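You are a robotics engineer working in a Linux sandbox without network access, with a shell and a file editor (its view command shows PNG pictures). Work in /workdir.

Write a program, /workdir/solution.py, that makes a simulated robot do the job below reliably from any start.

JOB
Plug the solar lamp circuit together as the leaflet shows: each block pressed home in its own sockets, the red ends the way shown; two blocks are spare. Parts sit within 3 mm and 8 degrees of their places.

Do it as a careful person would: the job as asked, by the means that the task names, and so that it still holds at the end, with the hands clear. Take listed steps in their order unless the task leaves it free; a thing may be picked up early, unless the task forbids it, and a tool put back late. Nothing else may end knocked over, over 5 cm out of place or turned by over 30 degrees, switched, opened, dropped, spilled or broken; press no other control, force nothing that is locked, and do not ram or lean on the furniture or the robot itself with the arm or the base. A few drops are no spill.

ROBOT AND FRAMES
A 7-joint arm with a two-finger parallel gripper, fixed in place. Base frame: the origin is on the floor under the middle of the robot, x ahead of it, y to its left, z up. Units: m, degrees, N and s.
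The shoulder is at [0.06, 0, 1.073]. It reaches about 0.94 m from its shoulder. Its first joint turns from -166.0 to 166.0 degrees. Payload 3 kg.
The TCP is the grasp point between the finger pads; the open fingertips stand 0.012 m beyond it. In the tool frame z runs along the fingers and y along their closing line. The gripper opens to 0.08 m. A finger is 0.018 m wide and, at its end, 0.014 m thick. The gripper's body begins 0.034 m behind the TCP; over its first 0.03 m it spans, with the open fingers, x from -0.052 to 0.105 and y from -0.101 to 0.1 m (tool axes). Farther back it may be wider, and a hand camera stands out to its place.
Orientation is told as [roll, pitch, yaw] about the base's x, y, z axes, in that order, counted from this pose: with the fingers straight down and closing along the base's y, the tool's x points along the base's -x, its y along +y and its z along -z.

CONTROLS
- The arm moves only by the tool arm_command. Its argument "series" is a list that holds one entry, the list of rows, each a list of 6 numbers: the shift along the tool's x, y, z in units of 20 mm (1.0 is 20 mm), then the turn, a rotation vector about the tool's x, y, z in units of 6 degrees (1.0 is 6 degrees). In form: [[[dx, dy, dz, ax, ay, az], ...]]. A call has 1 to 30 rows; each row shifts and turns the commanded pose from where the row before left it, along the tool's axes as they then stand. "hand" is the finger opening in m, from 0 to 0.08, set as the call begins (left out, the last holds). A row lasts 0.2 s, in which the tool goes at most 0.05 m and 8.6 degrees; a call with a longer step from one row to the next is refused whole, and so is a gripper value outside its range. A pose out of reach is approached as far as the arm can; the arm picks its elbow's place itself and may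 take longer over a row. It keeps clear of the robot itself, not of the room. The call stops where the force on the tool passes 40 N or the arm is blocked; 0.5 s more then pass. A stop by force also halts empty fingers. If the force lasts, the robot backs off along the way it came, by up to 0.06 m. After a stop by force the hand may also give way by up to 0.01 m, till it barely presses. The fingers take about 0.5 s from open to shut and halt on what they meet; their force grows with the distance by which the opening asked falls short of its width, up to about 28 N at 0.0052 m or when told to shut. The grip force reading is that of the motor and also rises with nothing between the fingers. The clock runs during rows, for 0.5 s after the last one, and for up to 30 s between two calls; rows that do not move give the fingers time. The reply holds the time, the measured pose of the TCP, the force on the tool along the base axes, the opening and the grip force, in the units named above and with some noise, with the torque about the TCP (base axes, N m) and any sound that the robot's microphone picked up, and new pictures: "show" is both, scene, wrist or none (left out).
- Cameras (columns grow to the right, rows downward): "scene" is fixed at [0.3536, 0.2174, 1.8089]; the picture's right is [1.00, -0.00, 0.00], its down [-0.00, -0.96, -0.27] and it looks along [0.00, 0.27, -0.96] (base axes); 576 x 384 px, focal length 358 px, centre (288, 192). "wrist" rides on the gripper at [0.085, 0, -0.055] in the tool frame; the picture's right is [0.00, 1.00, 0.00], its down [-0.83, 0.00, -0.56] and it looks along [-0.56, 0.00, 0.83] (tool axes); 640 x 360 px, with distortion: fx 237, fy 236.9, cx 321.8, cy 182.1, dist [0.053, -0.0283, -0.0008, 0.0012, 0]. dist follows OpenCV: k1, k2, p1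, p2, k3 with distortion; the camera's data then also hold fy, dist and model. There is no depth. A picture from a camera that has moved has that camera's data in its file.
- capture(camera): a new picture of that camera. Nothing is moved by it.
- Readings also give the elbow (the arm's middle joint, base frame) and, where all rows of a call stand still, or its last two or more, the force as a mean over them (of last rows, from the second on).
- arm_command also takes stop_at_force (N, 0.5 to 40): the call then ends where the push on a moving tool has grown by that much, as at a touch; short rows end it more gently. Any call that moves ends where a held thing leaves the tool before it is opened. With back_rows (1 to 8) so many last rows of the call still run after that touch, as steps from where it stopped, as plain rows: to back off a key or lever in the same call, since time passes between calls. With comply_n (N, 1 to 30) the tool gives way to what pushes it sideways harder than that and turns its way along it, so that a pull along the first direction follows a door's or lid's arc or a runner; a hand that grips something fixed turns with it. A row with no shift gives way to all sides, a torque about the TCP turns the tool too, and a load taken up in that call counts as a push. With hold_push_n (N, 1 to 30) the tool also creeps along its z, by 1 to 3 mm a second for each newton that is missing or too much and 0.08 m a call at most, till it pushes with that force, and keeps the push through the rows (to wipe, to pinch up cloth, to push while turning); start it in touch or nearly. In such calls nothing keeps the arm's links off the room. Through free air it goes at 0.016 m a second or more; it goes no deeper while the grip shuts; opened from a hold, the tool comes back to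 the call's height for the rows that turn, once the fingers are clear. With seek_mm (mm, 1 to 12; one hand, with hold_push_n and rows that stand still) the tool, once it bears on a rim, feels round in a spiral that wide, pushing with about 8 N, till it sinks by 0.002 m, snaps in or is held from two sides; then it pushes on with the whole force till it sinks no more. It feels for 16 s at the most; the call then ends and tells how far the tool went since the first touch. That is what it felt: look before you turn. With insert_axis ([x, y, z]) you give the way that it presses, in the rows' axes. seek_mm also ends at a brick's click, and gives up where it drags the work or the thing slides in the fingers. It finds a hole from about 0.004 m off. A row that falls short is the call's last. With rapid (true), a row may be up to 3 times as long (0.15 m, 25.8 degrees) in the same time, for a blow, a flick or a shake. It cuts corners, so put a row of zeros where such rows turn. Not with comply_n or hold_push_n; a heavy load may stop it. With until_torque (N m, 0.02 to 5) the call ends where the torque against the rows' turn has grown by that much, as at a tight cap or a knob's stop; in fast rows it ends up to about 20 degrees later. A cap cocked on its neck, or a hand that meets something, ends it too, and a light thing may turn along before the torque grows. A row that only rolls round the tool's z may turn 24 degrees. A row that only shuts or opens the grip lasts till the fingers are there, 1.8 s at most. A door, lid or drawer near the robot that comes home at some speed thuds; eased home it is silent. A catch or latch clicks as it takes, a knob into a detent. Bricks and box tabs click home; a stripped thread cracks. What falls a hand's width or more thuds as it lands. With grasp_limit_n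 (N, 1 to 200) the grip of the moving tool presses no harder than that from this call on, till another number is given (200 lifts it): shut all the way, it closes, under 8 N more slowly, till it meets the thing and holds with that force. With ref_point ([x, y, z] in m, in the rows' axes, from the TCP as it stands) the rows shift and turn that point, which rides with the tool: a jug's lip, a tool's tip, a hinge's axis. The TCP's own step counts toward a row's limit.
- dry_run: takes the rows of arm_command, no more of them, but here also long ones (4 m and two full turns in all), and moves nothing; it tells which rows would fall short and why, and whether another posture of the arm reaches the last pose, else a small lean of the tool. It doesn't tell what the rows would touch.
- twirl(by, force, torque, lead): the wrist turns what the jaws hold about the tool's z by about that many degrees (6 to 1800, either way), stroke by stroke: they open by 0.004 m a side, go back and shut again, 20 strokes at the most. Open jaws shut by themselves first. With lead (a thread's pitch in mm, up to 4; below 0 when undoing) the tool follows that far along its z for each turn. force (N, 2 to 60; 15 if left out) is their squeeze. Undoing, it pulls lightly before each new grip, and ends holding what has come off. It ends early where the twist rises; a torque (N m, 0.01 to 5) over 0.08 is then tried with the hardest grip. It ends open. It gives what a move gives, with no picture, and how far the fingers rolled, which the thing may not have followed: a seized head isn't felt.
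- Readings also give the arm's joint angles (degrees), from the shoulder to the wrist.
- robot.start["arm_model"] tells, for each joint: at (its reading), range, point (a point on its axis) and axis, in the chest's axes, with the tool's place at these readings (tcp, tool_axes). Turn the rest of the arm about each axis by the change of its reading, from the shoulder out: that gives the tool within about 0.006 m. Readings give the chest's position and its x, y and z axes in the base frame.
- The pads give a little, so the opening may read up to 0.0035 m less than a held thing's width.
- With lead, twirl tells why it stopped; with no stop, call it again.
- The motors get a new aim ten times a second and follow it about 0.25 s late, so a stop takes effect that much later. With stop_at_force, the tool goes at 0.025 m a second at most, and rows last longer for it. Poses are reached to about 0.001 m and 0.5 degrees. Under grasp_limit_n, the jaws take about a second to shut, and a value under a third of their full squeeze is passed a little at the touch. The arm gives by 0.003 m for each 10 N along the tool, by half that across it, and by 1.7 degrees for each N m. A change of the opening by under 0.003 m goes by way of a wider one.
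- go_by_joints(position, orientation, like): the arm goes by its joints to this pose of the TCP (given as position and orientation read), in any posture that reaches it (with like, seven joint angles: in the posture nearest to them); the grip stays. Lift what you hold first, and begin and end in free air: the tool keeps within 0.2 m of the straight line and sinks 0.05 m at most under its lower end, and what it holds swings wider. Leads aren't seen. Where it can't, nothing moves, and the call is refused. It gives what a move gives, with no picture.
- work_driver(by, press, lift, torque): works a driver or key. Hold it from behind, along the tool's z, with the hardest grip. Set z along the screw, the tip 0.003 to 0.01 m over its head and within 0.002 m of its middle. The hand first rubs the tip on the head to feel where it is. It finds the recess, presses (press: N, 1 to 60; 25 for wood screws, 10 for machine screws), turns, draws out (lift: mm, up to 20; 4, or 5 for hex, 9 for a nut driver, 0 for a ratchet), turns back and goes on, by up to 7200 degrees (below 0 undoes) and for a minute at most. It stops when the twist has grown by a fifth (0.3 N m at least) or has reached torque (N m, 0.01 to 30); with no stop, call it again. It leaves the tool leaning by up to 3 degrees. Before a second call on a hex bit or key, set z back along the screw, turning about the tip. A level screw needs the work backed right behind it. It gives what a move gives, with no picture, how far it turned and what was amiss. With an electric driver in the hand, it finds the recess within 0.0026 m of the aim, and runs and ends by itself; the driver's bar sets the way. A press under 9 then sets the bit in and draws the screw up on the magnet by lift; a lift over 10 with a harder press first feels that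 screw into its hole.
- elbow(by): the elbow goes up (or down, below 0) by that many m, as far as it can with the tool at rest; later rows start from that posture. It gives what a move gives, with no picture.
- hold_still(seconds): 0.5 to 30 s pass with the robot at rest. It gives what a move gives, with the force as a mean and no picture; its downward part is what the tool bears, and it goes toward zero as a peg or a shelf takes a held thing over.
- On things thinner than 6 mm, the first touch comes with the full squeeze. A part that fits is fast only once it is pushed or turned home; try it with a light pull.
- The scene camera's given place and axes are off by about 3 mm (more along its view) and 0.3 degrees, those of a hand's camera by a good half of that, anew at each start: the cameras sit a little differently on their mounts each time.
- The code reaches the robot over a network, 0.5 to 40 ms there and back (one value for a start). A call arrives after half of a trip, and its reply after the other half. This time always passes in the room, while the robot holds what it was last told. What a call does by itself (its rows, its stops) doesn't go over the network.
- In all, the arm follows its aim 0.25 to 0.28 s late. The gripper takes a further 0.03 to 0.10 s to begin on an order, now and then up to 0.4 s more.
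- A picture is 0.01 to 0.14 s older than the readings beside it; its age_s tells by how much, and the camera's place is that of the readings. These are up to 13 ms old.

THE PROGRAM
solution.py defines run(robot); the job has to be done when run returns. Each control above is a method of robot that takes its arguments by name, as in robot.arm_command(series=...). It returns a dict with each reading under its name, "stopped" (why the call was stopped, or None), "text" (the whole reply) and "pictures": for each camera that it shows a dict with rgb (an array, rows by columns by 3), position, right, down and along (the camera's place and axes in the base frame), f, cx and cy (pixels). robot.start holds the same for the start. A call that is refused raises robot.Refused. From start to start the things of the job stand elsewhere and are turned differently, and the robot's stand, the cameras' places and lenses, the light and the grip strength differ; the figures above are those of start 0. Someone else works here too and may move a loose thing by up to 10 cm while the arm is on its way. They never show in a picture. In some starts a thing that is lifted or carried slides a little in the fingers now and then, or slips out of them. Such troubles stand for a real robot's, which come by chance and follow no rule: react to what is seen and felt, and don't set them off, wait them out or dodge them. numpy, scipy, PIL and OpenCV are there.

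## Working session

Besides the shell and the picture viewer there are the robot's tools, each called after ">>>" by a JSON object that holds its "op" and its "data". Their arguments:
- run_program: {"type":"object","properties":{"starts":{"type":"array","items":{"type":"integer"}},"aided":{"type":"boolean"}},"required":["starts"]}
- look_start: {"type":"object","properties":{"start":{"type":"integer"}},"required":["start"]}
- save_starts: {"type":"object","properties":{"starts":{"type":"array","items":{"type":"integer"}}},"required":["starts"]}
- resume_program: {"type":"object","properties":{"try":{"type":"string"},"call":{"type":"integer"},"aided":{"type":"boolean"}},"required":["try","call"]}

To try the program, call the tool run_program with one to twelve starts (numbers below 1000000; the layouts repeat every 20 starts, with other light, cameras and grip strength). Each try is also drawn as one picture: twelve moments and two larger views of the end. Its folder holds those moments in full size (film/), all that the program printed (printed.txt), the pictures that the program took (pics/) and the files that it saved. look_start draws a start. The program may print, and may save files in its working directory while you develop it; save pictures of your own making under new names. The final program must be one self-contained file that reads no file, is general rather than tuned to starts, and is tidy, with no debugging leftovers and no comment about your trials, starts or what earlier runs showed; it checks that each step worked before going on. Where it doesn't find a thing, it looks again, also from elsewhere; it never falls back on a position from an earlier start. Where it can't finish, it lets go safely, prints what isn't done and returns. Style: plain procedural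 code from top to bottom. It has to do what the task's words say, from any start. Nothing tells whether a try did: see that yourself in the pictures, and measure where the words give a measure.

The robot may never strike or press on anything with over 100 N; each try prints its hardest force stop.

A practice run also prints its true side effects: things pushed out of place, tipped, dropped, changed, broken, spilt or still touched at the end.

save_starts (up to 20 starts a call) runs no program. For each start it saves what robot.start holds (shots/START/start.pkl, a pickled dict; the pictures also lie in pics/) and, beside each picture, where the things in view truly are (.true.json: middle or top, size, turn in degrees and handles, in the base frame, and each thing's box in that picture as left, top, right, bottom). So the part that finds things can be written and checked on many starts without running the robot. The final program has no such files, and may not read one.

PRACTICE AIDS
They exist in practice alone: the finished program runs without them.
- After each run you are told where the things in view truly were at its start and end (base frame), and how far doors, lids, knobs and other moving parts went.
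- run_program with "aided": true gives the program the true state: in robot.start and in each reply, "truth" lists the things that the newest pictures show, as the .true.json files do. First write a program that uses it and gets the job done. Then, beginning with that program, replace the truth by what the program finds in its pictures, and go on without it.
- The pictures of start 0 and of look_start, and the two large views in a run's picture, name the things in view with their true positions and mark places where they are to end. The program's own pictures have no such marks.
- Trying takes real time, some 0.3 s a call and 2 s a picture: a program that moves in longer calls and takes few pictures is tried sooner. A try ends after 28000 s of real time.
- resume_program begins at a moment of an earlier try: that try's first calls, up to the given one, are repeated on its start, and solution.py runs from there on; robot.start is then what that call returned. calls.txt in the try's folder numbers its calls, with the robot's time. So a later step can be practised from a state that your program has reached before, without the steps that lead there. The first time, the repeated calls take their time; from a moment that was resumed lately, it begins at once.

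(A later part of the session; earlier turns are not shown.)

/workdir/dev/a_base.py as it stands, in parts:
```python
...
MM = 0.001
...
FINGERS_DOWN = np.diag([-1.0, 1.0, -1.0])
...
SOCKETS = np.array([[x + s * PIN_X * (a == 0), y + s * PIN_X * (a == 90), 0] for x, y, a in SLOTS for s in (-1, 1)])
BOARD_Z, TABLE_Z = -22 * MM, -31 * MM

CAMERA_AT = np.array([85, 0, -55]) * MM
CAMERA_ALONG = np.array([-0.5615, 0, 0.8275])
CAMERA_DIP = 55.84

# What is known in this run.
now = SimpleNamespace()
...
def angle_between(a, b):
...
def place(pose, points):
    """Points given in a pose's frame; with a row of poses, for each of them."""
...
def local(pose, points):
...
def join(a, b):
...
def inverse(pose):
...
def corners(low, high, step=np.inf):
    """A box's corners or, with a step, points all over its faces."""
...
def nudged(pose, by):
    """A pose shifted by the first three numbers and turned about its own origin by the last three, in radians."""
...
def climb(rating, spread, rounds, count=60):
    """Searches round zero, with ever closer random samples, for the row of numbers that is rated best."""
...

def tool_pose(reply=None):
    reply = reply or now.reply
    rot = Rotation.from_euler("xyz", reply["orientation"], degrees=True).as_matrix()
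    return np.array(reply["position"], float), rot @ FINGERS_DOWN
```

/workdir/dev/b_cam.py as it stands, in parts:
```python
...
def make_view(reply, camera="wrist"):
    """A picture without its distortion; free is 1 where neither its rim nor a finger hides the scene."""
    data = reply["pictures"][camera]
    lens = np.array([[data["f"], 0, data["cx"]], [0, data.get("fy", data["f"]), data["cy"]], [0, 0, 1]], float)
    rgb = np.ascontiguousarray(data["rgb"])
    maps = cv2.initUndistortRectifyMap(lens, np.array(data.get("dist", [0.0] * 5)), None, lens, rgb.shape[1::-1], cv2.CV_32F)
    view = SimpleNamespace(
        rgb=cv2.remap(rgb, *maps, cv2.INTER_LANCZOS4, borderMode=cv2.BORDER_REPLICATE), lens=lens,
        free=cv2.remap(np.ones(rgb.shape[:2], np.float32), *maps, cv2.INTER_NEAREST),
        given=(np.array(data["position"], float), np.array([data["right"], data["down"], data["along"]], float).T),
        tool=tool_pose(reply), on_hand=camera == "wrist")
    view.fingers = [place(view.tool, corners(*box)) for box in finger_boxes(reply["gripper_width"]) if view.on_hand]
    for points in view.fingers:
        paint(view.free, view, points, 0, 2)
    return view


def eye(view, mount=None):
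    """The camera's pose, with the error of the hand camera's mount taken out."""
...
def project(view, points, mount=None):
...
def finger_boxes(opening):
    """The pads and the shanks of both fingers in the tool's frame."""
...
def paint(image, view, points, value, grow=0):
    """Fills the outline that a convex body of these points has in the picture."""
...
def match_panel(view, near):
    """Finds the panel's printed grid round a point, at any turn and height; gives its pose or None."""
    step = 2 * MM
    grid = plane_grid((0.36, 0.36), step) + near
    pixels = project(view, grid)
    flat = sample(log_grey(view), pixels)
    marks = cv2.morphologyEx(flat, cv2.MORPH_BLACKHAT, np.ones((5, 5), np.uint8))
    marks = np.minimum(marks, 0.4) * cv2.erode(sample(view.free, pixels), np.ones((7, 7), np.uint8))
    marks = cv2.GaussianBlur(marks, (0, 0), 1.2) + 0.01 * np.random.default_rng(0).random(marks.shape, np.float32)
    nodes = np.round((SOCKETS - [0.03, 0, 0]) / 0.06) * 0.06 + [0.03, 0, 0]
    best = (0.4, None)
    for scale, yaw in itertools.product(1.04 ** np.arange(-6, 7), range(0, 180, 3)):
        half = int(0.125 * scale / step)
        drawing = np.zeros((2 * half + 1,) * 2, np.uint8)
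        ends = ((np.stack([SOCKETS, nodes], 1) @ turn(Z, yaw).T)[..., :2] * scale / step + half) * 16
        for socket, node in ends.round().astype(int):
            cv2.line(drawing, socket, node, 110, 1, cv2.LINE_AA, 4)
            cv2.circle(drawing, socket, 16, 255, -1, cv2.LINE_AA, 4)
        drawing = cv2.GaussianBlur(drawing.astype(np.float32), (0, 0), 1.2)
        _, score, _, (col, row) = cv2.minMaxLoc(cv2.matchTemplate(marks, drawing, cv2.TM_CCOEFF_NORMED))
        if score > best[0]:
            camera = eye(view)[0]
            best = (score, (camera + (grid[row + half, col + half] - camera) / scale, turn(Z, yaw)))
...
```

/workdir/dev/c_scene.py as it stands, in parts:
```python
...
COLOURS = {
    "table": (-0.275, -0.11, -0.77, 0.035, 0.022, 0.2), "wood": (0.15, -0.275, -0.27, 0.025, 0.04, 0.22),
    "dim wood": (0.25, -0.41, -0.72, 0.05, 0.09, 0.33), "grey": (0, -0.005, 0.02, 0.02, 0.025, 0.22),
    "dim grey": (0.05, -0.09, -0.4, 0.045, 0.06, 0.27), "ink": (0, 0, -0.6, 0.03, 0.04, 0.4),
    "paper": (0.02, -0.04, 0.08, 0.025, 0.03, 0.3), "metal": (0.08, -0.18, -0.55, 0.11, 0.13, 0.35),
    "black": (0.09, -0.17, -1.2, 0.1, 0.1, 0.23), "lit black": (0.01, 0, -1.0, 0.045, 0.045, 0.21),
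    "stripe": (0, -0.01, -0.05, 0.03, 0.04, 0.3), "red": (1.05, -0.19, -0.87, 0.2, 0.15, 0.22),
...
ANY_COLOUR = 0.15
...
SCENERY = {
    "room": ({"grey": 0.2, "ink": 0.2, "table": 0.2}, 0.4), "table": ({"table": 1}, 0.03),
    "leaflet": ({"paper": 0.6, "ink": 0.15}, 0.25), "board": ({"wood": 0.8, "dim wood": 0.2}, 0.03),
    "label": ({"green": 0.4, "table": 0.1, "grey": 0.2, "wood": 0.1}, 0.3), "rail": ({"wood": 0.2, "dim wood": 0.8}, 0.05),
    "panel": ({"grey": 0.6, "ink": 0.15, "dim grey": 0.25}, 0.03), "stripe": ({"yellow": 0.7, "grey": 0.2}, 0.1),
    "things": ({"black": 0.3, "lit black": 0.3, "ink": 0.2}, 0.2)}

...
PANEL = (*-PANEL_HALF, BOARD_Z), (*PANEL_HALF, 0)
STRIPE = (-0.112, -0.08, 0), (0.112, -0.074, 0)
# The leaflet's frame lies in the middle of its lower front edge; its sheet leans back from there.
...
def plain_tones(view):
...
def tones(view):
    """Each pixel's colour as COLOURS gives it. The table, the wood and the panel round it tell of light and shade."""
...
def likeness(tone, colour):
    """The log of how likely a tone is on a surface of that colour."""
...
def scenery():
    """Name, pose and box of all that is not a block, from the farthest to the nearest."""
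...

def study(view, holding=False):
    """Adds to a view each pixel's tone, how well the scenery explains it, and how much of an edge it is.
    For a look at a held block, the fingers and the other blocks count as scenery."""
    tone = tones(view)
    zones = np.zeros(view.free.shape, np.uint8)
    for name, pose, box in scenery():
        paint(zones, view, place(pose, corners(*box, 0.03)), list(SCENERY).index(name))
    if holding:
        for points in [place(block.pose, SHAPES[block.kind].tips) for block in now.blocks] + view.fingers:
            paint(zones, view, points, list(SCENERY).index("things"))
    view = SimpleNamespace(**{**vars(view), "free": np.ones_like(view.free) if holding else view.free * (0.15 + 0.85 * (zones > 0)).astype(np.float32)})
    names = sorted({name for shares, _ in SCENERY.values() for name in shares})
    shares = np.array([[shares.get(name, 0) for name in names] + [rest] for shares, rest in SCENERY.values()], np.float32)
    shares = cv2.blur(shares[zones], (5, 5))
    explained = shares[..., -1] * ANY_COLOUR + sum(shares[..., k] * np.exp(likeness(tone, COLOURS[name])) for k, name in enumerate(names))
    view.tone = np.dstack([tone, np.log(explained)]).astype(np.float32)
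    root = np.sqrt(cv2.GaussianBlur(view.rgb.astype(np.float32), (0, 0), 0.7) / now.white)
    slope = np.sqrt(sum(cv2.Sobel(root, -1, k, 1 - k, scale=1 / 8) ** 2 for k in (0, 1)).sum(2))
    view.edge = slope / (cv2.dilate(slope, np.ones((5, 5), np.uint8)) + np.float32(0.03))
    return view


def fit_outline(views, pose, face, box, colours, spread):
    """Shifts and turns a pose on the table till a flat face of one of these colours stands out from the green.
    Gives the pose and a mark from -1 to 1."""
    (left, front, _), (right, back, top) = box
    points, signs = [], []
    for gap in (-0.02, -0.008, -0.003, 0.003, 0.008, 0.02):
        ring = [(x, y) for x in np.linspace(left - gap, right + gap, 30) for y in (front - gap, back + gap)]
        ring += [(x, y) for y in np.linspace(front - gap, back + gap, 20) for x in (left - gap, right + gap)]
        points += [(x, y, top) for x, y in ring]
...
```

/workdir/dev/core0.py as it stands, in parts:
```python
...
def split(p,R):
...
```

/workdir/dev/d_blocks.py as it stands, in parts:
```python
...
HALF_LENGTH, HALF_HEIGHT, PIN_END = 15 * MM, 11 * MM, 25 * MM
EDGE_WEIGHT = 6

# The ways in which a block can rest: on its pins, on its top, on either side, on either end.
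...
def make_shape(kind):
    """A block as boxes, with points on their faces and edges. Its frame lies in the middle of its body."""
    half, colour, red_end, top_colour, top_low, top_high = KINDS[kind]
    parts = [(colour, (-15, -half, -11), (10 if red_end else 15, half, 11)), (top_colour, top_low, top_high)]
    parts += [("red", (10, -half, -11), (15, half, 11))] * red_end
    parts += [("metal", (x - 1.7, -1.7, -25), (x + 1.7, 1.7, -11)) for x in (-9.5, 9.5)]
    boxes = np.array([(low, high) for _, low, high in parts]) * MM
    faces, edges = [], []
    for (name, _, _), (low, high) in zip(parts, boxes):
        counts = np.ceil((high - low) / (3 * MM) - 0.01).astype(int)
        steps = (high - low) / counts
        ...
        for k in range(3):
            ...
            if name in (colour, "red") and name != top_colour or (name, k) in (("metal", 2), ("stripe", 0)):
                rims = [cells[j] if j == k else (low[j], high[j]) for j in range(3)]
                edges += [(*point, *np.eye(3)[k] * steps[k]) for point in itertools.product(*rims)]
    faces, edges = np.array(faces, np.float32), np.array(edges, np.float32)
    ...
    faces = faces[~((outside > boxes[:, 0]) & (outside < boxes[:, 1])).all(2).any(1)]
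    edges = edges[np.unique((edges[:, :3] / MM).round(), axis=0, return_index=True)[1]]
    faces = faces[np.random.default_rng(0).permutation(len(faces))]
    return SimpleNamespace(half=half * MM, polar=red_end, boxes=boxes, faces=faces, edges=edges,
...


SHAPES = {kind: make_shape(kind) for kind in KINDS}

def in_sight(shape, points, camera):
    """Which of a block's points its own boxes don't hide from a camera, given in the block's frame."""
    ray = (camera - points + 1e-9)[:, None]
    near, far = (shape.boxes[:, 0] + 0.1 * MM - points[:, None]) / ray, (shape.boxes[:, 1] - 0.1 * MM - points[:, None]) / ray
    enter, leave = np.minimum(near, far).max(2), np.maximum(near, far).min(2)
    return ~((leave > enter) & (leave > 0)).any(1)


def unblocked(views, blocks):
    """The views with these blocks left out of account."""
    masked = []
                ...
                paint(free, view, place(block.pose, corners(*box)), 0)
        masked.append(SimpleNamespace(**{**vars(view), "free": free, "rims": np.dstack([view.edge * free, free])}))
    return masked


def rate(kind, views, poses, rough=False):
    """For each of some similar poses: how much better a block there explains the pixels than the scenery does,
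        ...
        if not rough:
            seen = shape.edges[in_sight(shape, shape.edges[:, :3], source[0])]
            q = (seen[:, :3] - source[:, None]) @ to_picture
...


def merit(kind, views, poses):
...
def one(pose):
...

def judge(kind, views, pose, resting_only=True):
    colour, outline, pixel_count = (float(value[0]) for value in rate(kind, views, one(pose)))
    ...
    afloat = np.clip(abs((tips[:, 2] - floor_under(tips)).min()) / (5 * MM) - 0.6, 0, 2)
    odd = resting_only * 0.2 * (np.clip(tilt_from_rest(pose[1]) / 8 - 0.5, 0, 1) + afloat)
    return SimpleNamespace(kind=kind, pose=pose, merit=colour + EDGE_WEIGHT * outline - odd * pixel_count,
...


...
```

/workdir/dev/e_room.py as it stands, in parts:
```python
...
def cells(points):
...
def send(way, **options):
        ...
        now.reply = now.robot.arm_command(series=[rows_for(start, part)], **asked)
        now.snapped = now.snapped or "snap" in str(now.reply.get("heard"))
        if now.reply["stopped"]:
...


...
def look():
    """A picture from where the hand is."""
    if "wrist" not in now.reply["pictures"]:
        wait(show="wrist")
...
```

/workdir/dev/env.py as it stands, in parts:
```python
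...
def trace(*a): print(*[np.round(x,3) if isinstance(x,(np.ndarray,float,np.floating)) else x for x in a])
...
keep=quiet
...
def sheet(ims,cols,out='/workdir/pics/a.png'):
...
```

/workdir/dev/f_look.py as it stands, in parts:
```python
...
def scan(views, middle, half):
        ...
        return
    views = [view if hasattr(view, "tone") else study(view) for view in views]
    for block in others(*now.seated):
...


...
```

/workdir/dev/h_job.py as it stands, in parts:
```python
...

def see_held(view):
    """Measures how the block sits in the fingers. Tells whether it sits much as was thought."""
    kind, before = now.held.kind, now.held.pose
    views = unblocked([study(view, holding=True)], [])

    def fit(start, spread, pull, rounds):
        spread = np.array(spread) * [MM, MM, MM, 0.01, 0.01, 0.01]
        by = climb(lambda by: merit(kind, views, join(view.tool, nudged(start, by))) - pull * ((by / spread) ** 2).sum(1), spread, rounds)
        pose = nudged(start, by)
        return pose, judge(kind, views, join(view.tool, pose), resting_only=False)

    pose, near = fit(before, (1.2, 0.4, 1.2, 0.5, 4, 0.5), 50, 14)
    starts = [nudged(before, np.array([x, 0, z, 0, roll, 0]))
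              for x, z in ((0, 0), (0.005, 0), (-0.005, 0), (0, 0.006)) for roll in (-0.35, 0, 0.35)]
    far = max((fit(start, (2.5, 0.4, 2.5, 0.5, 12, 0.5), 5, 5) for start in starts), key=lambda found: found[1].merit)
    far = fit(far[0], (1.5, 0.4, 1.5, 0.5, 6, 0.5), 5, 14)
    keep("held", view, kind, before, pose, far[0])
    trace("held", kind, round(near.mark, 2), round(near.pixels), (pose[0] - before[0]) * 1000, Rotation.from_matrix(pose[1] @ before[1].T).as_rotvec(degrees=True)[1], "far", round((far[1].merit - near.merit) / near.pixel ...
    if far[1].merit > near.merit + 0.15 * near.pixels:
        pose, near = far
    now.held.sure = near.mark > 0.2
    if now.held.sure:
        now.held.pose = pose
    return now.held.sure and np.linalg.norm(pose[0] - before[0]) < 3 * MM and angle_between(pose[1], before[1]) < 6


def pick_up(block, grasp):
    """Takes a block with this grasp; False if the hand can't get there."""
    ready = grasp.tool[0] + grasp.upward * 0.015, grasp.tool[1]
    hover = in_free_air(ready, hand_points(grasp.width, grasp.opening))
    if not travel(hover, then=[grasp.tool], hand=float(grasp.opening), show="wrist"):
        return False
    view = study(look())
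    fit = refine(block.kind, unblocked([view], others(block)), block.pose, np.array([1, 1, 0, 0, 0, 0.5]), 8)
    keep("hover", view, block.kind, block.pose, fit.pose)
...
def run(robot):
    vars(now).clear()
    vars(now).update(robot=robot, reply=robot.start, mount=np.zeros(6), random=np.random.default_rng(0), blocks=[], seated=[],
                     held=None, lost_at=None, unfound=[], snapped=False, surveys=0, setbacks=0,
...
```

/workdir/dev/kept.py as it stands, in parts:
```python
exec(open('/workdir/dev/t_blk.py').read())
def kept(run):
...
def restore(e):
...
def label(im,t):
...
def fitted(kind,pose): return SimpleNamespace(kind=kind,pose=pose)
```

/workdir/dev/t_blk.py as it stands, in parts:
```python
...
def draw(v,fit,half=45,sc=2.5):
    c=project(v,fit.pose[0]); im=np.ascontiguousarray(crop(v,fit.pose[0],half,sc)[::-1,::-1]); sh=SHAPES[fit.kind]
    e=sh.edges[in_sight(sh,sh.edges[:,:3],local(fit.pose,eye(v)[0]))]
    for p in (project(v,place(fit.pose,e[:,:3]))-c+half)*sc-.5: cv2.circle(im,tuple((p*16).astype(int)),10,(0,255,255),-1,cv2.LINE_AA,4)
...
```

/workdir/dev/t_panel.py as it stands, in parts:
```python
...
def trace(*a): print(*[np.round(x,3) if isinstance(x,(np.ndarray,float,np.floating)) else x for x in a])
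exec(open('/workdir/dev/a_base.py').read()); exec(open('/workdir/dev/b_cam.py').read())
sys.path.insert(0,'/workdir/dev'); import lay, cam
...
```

```bash
cd /workdir/dev; python3 - <<'E'
s=open('c_scene.py').read()
s=s.replace('''    "panel": ({"grey": 0.6, "ink": 0.15, "dim grey": 0.25}, 0.03), "stripe": ({"yellow": 0.7, "grey": 0.2}, 0.1),
''','''    "panel": ({"grey": 0.7, "dim grey": 0.3}, 0.03), "print": ({"grey": 0.4, "ink": 0.5, "dim grey": 0.1}, 0.03),
    "stripe": ({"yellow": 0.7, "grey": 0.2}, 0.1),
''')
a=s.index('def study'); b=s.index('def fit_outline')
s=s[:a]+'''def study(view, in_front=None):
    """Adds to a view each pixel's tone, how well the scenery explains it, and how much of an edge it is.
    With the points of a held block, the fingers and the other blocks count as scenery behind that."""
    view = SimpleNamespace(**vars(view))
    zones = np.zeros(view.free.shape, np.uint8)
    solids = [(name, place(pose, corners(*box, 0.03))) for name, pose, box in scenery()]
    solids += [("print", place(now.panel, corners(np.minimum(*ends) - PRINT_RIM, np.maximum(*ends) + PRINT_RIM)))
               for ends in zip(SOCKETS, NODES)]
    if in_front is not None:
        solids += [("things", place(block.pose, SHAPES[block.kind].tips)) for block in now.blocks]
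        solids += [("things", points) for points in view.fingers]
        view.free = view.free.copy()
        paint(view.free, view, in_front, 0, 4)
    for name, points in solids:
        paint(zones, view, points, list(SCENERY).index(name))
    tone = tones(view)
    names = sorted({name for shares, _ in SCENERY.values() for name in shares})
    shares = np.array([[shares.get(name, 0) for name in names] + [rest] for shares, rest in SCENERY.values()], np.float32)
    shares = cv2.blur(shares[zones], (5, 5))
    explained = shares[..., -1] * ANY_COLOUR + sum(shares[..., k] * np.exp(likeness(tone, COLOURS[name])) for k, name in enumerate(names))
    root = np.sqrt(cv2.GaussianBlur(view.rgb.astype(np.float32), (0, 0), 0.7) / now.white)
    slope = np.sqrt(sum(cv2.Sobel(root, -1, k, 1 - k, scale=1 / 8) ** 2 for k in (0, 1)).sum(2))
    view.edge = slope / (cv2.dilate(slope, np.ones((5, 5), np.uint8)) + np.float32(0.03))
    view.free = view.free * np.where(zones, 1, 0.15).astype(np.float32)
    if in_front is not None:
        tone, explained, view.free, view.edge = plain_tones(view), explained + 0.3, np.ones_like(view.free), 3 * view.edge
    view.tone = np.dstack([tone, np.log(explained)]).astype(np.float32)
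    return view


'''+s[b:]
s=s.replace('''STRIPE = (''','''PRINT_RIM = np.array([2.5, 2.5, 0]) * MM
STRIPE = (''')
open('c_scene.py','w').write(s)
s=open('a_base.py').read()
s=s.replace('''BOARD_Z, TABLE_Z''','''NODES = np.round((SOCKETS - 0.03 * X) / 0.06) * 0.06 + 0.03 * X
BOARD_Z, TABLE_Z''',1)
open('a_base.py','w').write(s)
s=open('b_cam.py').read()
s=s.replace('''    nodes = np.round((SOCKETS - [0.03, 0, 0]) / 0.06) * 0.06 + [0.03, 0, 0]
''','').replace('[SOCKETS, nodes]','[SOCKETS, NODES]')
open('b_cam.py','w').write(s)
s=open('d_blocks.py').read()
s=s.replace('''                rims = [cells[j] if j == k else (low[j], high[j]) for j in range(3)]
''','''                inset = BEVEL * (name not in ("metal", "stripe"))
                rims = [cells[j] if j == k else (low[j] + inset, high[j] - inset) for j in range(3)]
''')
s=s.replace('''EDGE_WEIGHT = 6
''','''BEVEL = 0.25 * MM
EDGE_WEIGHT = 6
''')
s=s.replace('''    edges = edges[np.unique((edges[:, :3] / MM).round(), axis=0, return_index=True)[1]]
''','''    edges = edges[np.unique((edges[:, :3] / MM + 0.01).round(), axis=0, return_index=True)[1]]
''')
s=s.replace('''def in_sight(shape, points, camera):
    """Which of a block's points its own boxes don't hide from a camera, given in the block's frame."""
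    ray = (camera - points + 1e-9)[:, None]
    near, far = (shape.boxes[:, 0] + 0.1 * MM - points[:, None]) / ray, (shape.boxes[:, 1] - 0.1 * MM - points[:, None]) / ray
''','''def in_sight(shape, points, camera, depth=0.1 * MM):
    """Which of a block's points its own boxes don't hide from a camera, given in the block's frame."""
    ray = (camera - points + 1e-9)[:, None]
    inset = np.minimum(depth, (shape.boxes[:, 1] - shape.boxes[:, 0]) / 3)
    near, far = (shape.boxes[:, 0] + inset - points[:, None]) / ray, (shape.boxes[:, 1] - inset - points[:, None]) / ray
''')
s=s.replace('in_sight(shape, shape.edges[:, :3], source[0])','in_sight(shape, shape.edges[:, :3], source[0], 1.4 * BEVEL)')
open('d_blocks.py','w').write(s)
s=open('t_blk.py').read()
s=s.replace('local(fit.pose,eye(v)[0]))]','local(fit.pose,eye(v)[0]),1.4*BEVEL)]')
open('t_blk.py','w').write(s)

s=open('h_job.py').read()
a=s.index('def see_held'); b=s.index('def pick_up')
s=s[:a]+'''def see_held(view):
    """Measures how the block sits in the fingers. Tells whether it sits much as was thought."""
    held = now.held
    views = unblocked([study(view, place(join(view.tool, held.pose), SHAPES[held.kind].tips))], [])
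    tone = views[0].tone

    def lit(gain):
        views[0].tone = tone + np.float32([0, 0, gain, 0])
        return judge(held.kind, views, join(view.tool, held.pose)).mark

    def fit(start, spread, pull, rounds):
        spread = np.array(spread) * [MM, MM, MM, 0.01, 0.01, 0.01]
        by = climb(lambda by: merit(held.kind, views, join(view.tool, nudged(start, by))) - pull * ((by / spread) ** 2).sum(1), spread, rounds)
        pose = nudged(start, by)
        return pose, judge(held.kind, views, join(view.tool, pose), resting_only=False)

    lit(max(np.arange(-0.3, 1, 0.1), key=lit))
    pose, near = fit(held.gripped, (1.5, 1, 0.8, 0.5, 4, 0.5), 60, 14)
    starts = [nudged(held.gripped, np.array([x, 0, z, 0, roll, 0]))
              for x, z in ((0, 0), (0.005, 0), (-0.005, 0), (0, 0.006)) for roll in (-0.35, 0, 0.35)]
    far = max((fit(start, (2.5, 0.7, 2.5, 0.5, 12, 0.5), 5, 5) for start in starts), key=lambda found: found[1].merit)
    far = fit(far[0], (1.5, 0.7, 1.5, 0.5, 6, 0.5), 5, 14)
    keep("held", view, held.kind, held.gripped, pose, far[0])
    trace("held", held.kind, round(near.mark, 2), round(near.pixels), ((pose[0] - held.gripped[0]) * 1000).round(1), round(Rotation.from_matrix(pose[1] @ held.gripped[1].T).as_rotvec(degrees=True)[1], 1), "far", round((far[1].merit - near.merit) / near.pixels, 2), ((far[0][0] - held.gripped[0]) * 1000).round(1), round(Rotation.from_matrix(far[0][1] @ held.gripped[1].T).as_rotvec(degrees=True)[1], 1))
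    if far[1].merit > near.merit + 0.15 * near.pixels:
        pose, near = far
        held.gripped = pose
    before, held.sure = held.pose, near.mark > 0.2
    if held.sure:
        held.pose = pose
    return held.sure and np.linalg.norm(pose[0] - before[0]) < 3 * MM and angle_between(pose[1], before[1]) < 6


'''+s[b:]
open('h_job.py','w').write(s)
E
cd /workdir; cat > dev/t_held.py <<'E'
exec(open('/workdir/dev/kept.py').read())
ims=[]
for run in sys.argv[1].split(','):
  for e in kept(run):
    if e[0]=='held' and (len(sys.argv)<3 or str(e[1]) in sys.argv[2].split(',')):
        (v,),(kind,before,pose,far)=restore(e); now.held.gripped=before; print(e[1],end=' '); see_held(v)
        ims.append(label(draw(v,fitted(kind,join(v.tool,now.held.pose)),60,2.1),e[1]))
sheet(ims[:20],5)
E
python3 dev/t_held.py 010_start0 46,48,51,111,113,116,118,124,149,154,178,205,208,211,234,262,341,351,364,382
```

```text
46 held link 2.31 3380 [-0.4  0.5  0.6] -0.4 far 0.03 [-0.6  0.5  0.9] -0.8
48 held link 2.42 3364 [-0.1  1.1  0.5] 1.1 far 0.0 [-1.2  1.   1.5] -1.7
51 held link 1.72 3334 [-0.4  0.3  0. ] -0.9 far 0.36 [-0.1  0.2  1.8] -33.9
111 held link 2.65 3392 [-0.7  1.6  0.6] 1.1 far 0.02 [-2.   1.6  1.5] -0.5
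113 held link 2.5 3329 [-1.2  0.3  0.4] -0.7 far 0.02 [-1.5  0.2  0.6] -0.9
116 held link 1.58 3302 [-0.3 -0.   0.2] -0.9 far 0.38 [ 1.3 -0.2  1.2] -37.1
118 held link 2.49 3314 [ 0.  -0.4  0.1] -0.1 far 0.01 [ 0.1 -0.5  0.1] 0.1
124 held link 2.57 3305 [-0.5 -0.3 -0.1] -2.0 far -0.04 [-0.7 -0.3  0. ] -2.6
149 held link 2.47 4254 [-0.6  0.4  1.9] 4.0 far 0.08 [-2.9  0.3  3.6] 0.7
154 held link 2.56 4169 [-0.7  0.3  1.1] -1.5 far 0.05 [-1.9  0.3  2.1] -3.6
178 held link 2.76 3303 [-0.5  0.2  0.6] 0.8 far 0.04 [-1.5  0.2  1.2] 0.3
205 held link 1.74 2722 [-1.5 -0.1  0.7] 5.6 far -0.09 [-1.8 -0.   2.8] 13.7
208 held link 2.91 2724 [0.6 0.6 0.5] 0.4 far -0.33 [0.4 0.7 0.8] 0.9
211 held link 2.9 2719 [ 0.4 -0.1 -0.1] -0.2 far -0.0 [ 0.2 -0.2  0.1] -0.1
234 held link 1.91 2690 [1.3 0.4 0.1] 6.3 far 0.03 [ 1.8  0.4 -0.3] 6.6
262 held link 2.76 2797 [-0.3  0.1  0.3] -0.9 far -0.0 [-0.4  0.1  0.4] -1.0
341 held link 1.86 3258 [ 0.5 -1.7  0.8] 0.4 far 0.01 [-0.4 -1.7  1.6] 0.8
351 held link 1.84 3171 [ 0.1  0.2 -0. ] 1.3 far 0.06 [ 1.4  0.2 -0.5] -6.2
364 held link 1.88 3164 [ 0.5  0.3 -0.5] 0.4 far 0.1 [ 2.1  0.3 -1.1] -7.6
382 held link 1.79 3163 [ 0.4  0.  -0.4] 0.4 far 0.12 [ 2.1  0.  -1. ] -7.4
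```

View /workdir/pics/a.png

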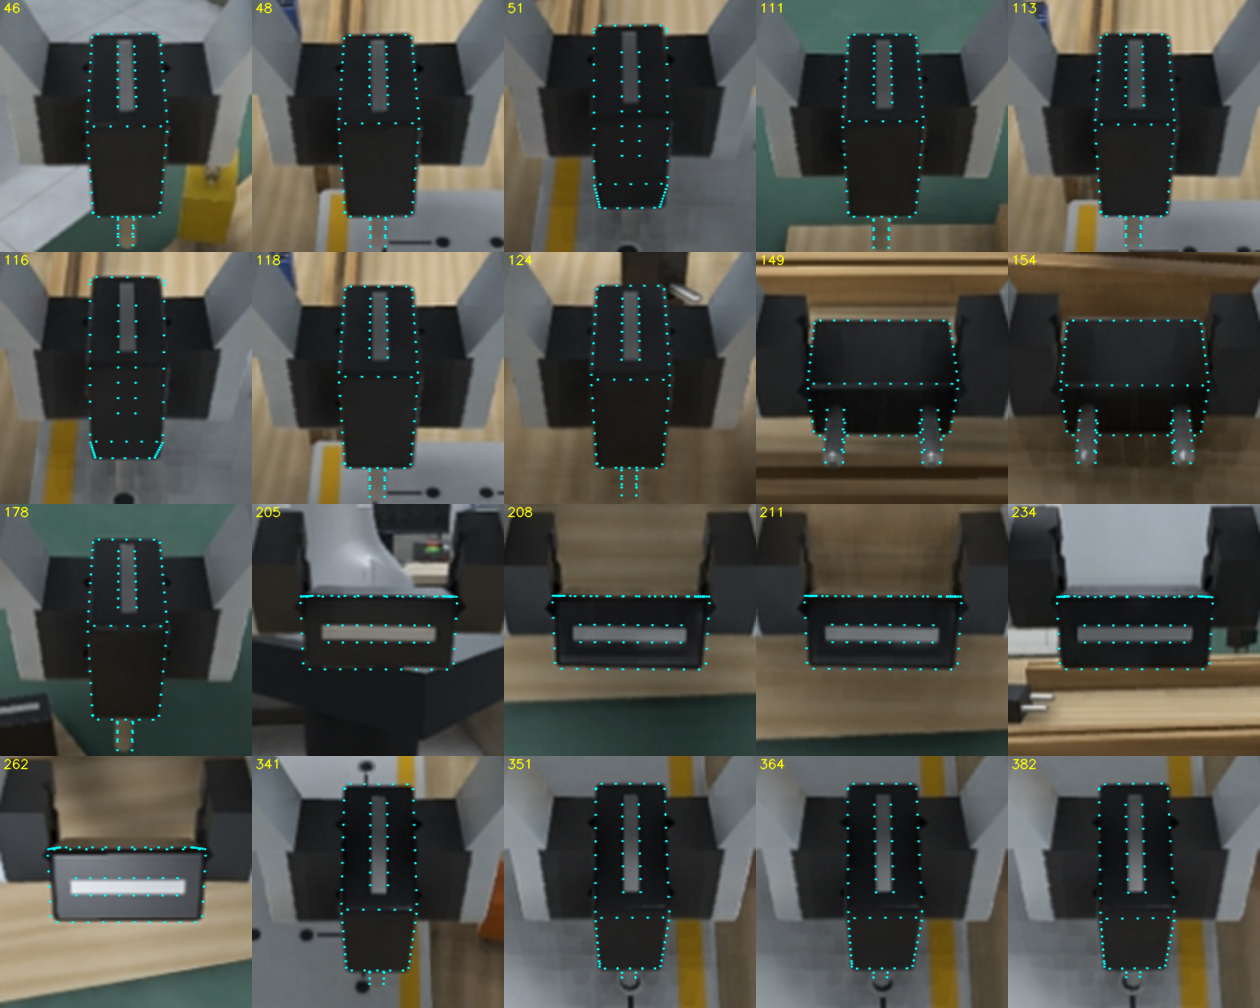

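```bash
cd /workdir; cat > /tmp/a.py <<'E'
exec(open('/workdir/dev/kept.py').read())
ims=[]
for e in kept('010_start0'):
    if e[0]=='held' and e[1] in (46,48,51,53,111,113,178,341,347,351):
        (v,),(kind,before,pose,far)=restore(e)
        im=cv2.resize(v.rgb[190:360,242:402],None,fx=1.6,fy=1.6,interpolation=cv2.INTER_CUBIC).copy()
        for pts in v.fingers:
            for p in (project(v,pts)-[242,190]+.5)*1.6-.5: cv2.circle(im,tuple((p*16).astype(int)),20,(255,0,255),-1,cv2.LINE_AA,4)
        ims.append(label(im[::-1,::-1],f"{e[1]} y={pose[0][1]*1000:.1f}"))
        print(e[1],local(v.tool,v.given[0]).round(4),(v.tool[1].T@v.given[1])[:,2].round(4),now.reply['gripper_width'])
sheet(ims,5)
E
python3 /tmp/a.py
```

```text
46 [ 0.0843  0.0004 -0.0548] [-0.5625  0.0011  0.8269] 0.0137
48 [ 0.0848  0.0012 -0.0545] [-0.5612  0.0015  0.8277] 0.0137
51 [ 0.0844  0.0013 -0.0546] [-0.5613  0.0016  0.8275] 0.0137
53 [ 0.0846  0.0009 -0.0545] [-0.5616  0.0015  0.8274] 0.0137
111 [ 0.0846  0.0012 -0.0545] [-0.5613  0.0023  0.8276] 0.0137
113 [ 0.0847  0.001  -0.0545] [-0.5614  0.003   0.8276] 0.0137
178 [ 0.0862  0.0001 -0.0546] [-0.5616 -0.0002  0.8275] 0.0135
341 [ 0.0852 -0.001  -0.0543] [-0.5631 -0.0017  0.8265] 0.0136
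347 [ 0.0852 -0.0012 -0.0545] [-0.5623 -0.0016  0.8269] 0.0135
351 [ 0.0852 -0.0009 -0.0542] [-0.5628 -0.0015  0.8267] 0.0135
```

View /workdir/pics/a.png

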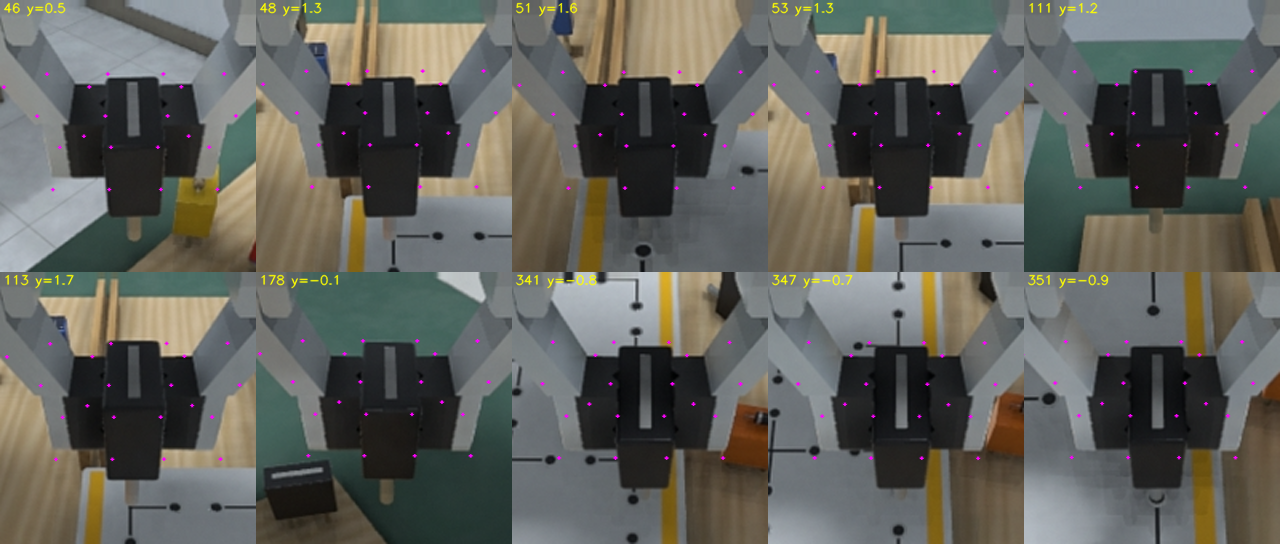

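```bash
cd /workdir/dev; python3 - <<'E'
s=open('c_scene.py').read()
a=s.index('def study'); b=s.index('def fit_outline')
s=s[:a]+'''def edges(view):
    root = np.sqrt(cv2.GaussianBlur(view.rgb.astype(np.float32), (0, 0), 0.7) / now.white)
    slope = np.sqrt(sum(cv2.Sobel(root, -1, k, 1 - k, scale=1 / 8) ** 2 for k in (0, 1)).sum(2))
    return slope / (cv2.dilate(slope, np.ones((5, 5), np.uint8)) + np.float32(0.03))


def changed(view, **parts):
    return SimpleNamespace(**{**vars(view), **parts})


def study(view):
    """The view with each pixel's tone, how well the scenery explains it, and how much of an edge it is."""
    if hasattr(view, "tone"):
        return view
    zones = np.zeros(view.free.shape, np.uint8)
    prints = [("print", now.panel, (np.minimum(*ends) - PRINT_RIM, np.maximum(*ends) + PRINT_RIM)) for ends in zip(SOCKETS, NODES)]
    for name, pose, box in scenery() + prints:
        paint(zones, view, place(pose, corners(*box, 0.03)), list(SCENERY).index(name))
    tone = tones(view)
    names = sorted({name for shares, _ in SCENERY.values() for name in shares})
    shares = np.array([[shares.get(name, 0) for name in names] + [rest] for shares, rest in SCENERY.values()], np.float32)
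    shares = cv2.blur(shares[zones], (5, 5))
    explained = shares[..., -1] * ANY_COLOUR + sum(shares[..., k] * np.exp(likeness(tone, COLOURS[name])) for k, name in enumerate(names))
    return changed(view, tone=np.dstack([tone, np.log(explained)]).astype(np.float32), edge=edges(view),
                   free=view.free * np.where(zones, 1, 0.15).astype(np.float32))


'''+s[b:]
s=s.replace('''    "stripe": ({"yellow": 0.7, "grey": 0.2}, 0.1),
    "things": ({"black": 0.3, "lit black": 0.3, "ink": 0.2}, 0.2)}''','''    "stripe": ({"yellow": 0.7, "grey": 0.2}, 0.1)}''')
s=s.replace('"black": (0.09, -0.17, -1.2, 0.1, 0.1, 0.23)','"black": (0.09, -0.15, -1.2, 0.09, 0.115, 0.23)')
open('c_scene.py','w').write(s)

s=open('d_blocks.py').read()
s=s.replace('''masked.append(SimpleNamespace(**{**vars(view), "free": free, "rims": np.dstack([view.edge * free, free])}))''','''masked.append(changed(view, free=free, rims=np.dstack([view.edge * free, free])))''')
s=s.replace('def judge(kind, views, pose, resting_only=True):','def judge(kind, views, pose):').replace('odd = resting_only * 0.2','odd = 0.2')
open('d_blocks.py','w').write(s)

s=open('a_base.py').read()
s=s.replace('''CAMERA_DIP = 55.84
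''','''CAMERA_DIP = 55.84
CAMERA = CAMERA_AT, np.array([Y, np.cross(CAMERA_ALONG, Y), CAMERA_ALONG]).T
''')
s=s.replace('np.array([-0.5615, 0, 0.8275])','np.array([-np.cos(np.radians(CAMERA_DIP)), 0, np.sin(np.radians(CAMERA_DIP))])')
s=s.replace('CAMERA_DIP = 55.84\n','').replace('CAMERA_AT = np','CAMERA_DIP = 55.84\nCAMERA_AT = np')
a=s.index('def tool_pose')
s=s[:a]+'''def read_pose():
    rot = Rotation.from_euler("xyz", now.reply["orientation"], degrees=True).as_matrix()
    return np.array(now.reply["position"], float), rot @ FINGERS_DOWN


def tool_pose():
    """The tool's pose as read, set right by the camera's place in the last picture."""
    return join(read_pose(), now.correction)


def camera_pose(picture):
    rot = Rotation.from_matrix(np.array([picture["right"], picture["down"], picture["along"]], float).T).as_matrix()
    return np.array(picture["position"], float), rot
'''
open('a_base.py','w').write(s)

s=open('b_cam.py').read()
s=s.replace('''        given=(np.array(data["position"], float), np.array([data["right"], data["down"], data["along"]], float).T),
        tool=tool_pose(reply), on_hand=camera == "wrist")
    view.fingers = [place(view.tool, corners(*box)) for box in finger_boxes(reply["gripper_width"]) if view.on_hand]
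    for points in view.fingers:
        paint(view.free, view, points, 0, 2)
''','''        given=camera_pose(data), tool=join(camera_pose(data), inverse(CAMERA)), on_hand=camera == "wrist")
    if view.on_hand:
        for box in finger_boxes(reply["gripper_width"]):
            paint(view.free, view, place(view.tool, corners(*box)), 0, 2)
''')
open('b_cam.py','w').write(s)

s=open('e_room.py').read()
s=s.replace('''        now.snapped = now''','''        if "wrist" in now.reply["pictures"] and not now.reply["stopped"]:
            now.correction = join(inverse(read_pose()), join(camera_pose(now.reply["pictures"]["wrist"]), inverse(CAMERA)))
        now.snapped = now''')
s=s.replace('''    if "wrist" not in now.reply["pictures"]:''','''    if "wrist" not in now.reply["pictures"] or now.reply["stopped"]:''')
open('e_room.py','w').write(s)

s=open('f_look.py').read()
s=s.replace('[view if hasattr(view, "tone") else study(view) for view in views]','[study(view) for view in views]')
open('f_look.py','w').write(s)

s=open('h_job.py').read()
s=s.replace('[view if hasattr(view, "tone") else study(view) for view in views]','[study(view) for view in views]')
a=s.index('def see_held'); b=s.index('def pick_up')
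s=s[:a]+'''def see_held(view):
    """Measures how the block sits in the fingers. Tells whether it sits much as was thought.
    Anything may lie behind it, so here edges speak for a pose, and colours only against it."""
    held, everywhere = now.held, np.ones_like(view.free)
    tone = np.dstack([plain_tones(view), -2.5 * everywhere])
    views = unblocked([changed(view, free=everywhere, edge=edges(view))], [])

    def rating(poses):
        colour, outline, pixel_count = rate(held.kind, views, join(view.tool, poses))
        return (colour + 20 * outline) / pixel_count.mean() - 3 * pixel_count / pixel_count.mean()

    def lit(gain):
        views[0].tone = tone + np.float32([0, 0, gain, 0])
        return rating(one(held.pose))[0]

    def fit(start, spread, pull, rounds):
        spread = np.array(spread) * [MM, MM, MM, 0.01, 0.01, 0.01]
        pose = nudged(start, climb(lambda by: rating(nudged(start, by)) - pull * ((by / spread) ** 2).sum(1), spread, rounds))
        return rating(one(pose))[0], pose

    lit(max(np.arange(-0.3, 1, 0.1), key=lit))
    mark, pose = fit(held.gripped, (1.5, 0.5, 0.8, 0.5, 4, 0.5), 0.02, 14)
    starts = [nudged(held.gripped, np.array([x, 0, z, 0, roll, 0]))
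              for x, z in ((0, 0), (0.005, 0), (-0.005, 0), (0, 0.006)) for roll in (-0.35, 0, 0.35)]
    _, slid = max((fit(start, (2.5, 0.5, 2.5, 0.5, 12, 0.5), 0.002, 5) for start in starts), key=lambda found: found[0])
    slid_mark, slid = fit(slid, (1.5, 0.5, 1.5, 0.5, 6, 0.5), 0.002, 14)
    keep("held", view, held.kind, held.gripped, pose, slid)
    trace("held", held.kind, round(mark, 2), ((pose[0] - held.gripped[0]) * 1000).round(1), round(Rotation.from_matrix(pose[1] @ held.gripped[1].T).as_rotvec(degrees=True)[1], 1), "far", round(slid_mark - mark, 2), ((slid[0] - held.gripped[0]) * 1000).round(1), round(Rotation.from_matrix(slid[1] @ held.gripped[1].T).as_rotvec(degrees=True)[1], 1))
    if slid_mark > mark + 0.25:
        mark, pose, held.gripped = slid_mark, slid, slid
    before, held.sure = held.pose, mark > -1.5
    if held.sure:
        held.pose = pose
    return held.sure and np.linalg.norm(pose[0] - before[0]) < 3 * MM and angle_between(pose[1], before[1]) < 6


'''+s[b:]
s=s.replace("mount=np.zeros(6),","mount=np.zeros(6), correction=(np.zeros(3), np.eye(3)),\n                    ")
open('h_job.py','w').write(s)
s=open('t_held.py').read()
s=s.replace("now.held.gripped=before;","\n        if run.startswith('010'): before=now.held.pose=(before[0]*[1,0,1],before[1])\n        now.held.gripped=before;")
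open('t_held.py','w').write(s)
E
cd /workdir; python3 dev/t_held.py 010_start0 46,48,51,111,113,116,118,124,149,154,178,205,208,211,234,262,341,351,364,382
```

```text
46 held link 0.59 [ 0.1 -0.   0.4] 1.2 far 0.05 [0.2 0.  0.3] 1.3
48 held link 0.56 [-0.4  0.   0.5] -0.7 far 0.03 [-0.8  0.1  0.7] -1.5
51 held link 0.53 [-0.1 -0.  -0.4] -0.1 far -0.0 [-0.5  0.1  0.2] -3.2
111 held link 0.57 [-0.8  0.2  0.2] 1.7 far 0.03 [-2.2  0.1  1.4] -1.0
113 held link 0.62 [-1.5  0.   0.3] -1.0 far 0.01 [-1.7  0.   0.5] -1.1
116 held link 0.58 [-0.5  0.  -0. ] -0.6 far 0.01 [-0.5  0.   0. ] -0.7
118 held link 0.64 [-0.4  0.  -0.1] -0.5 far 0.0 [-0.6 -0.   0.1] -0.8
124 held link 0.48 [-0.3 -0.  -0.2] -1.7 far 0.01 [-0.2 -0.  -0.3] -2.2
149 held link 0.37 [-1.6  0.   1.1] 4.3 far 0.11 [-4.2 -0.   3.1] -0.7
154 held link 0.41 [-1.6 -0.   0.1] 0.5 far 0.08 [-3.8 -0.   1.8] -3.9
178 held link 0.51 [-2.3  0.   0.4] 0.7 far 0.08 [-3.2  0.   1.1] 0.2
205 held link 0.68 [-2.1  0.2 -0.2] 0.5 far 0.31 [-2.1  0.3  1.2] 5.9
208 held link 1.14 [-0.8  0.2  0.3] 0.1 far 0.07 [-1.5  0.2  1. ] 0.2
211 held link 1.12 [-1.7  0.1 -0.1] -0.7 far 0.04 [-2.6  0.2  0.6] -0.8
234 held link 0.73 [-1.4  0.1  0.1] -0.0 far 0.41 [-1.6  0.   1.8] 5.9
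262 held link 0.92 [-1.6  0.   0.1] -0.9 far 0.46 [-6.5 -0.   5.2] 0.6
341 held link 0.77 [-0.3  0.   1. ] 1.2 far 0.02 [-0.6  0.   1.3] 1.3
351 held link 0.77 [-0.1  0.1 -0.7] 2.5 far 0.06 [ 0.   0.1 -1.2] 8.3
364 held link 0.75 [ 0.1  0.2 -0.9] 2.0 far 0.06 [ 0.4  0.2 -1.6] 7.6
382 held link 0.72 [ 0.2  0.1 -0.7] 2.0 far 0.08 [ 0.3  0.2 -1.3] 7.8
```

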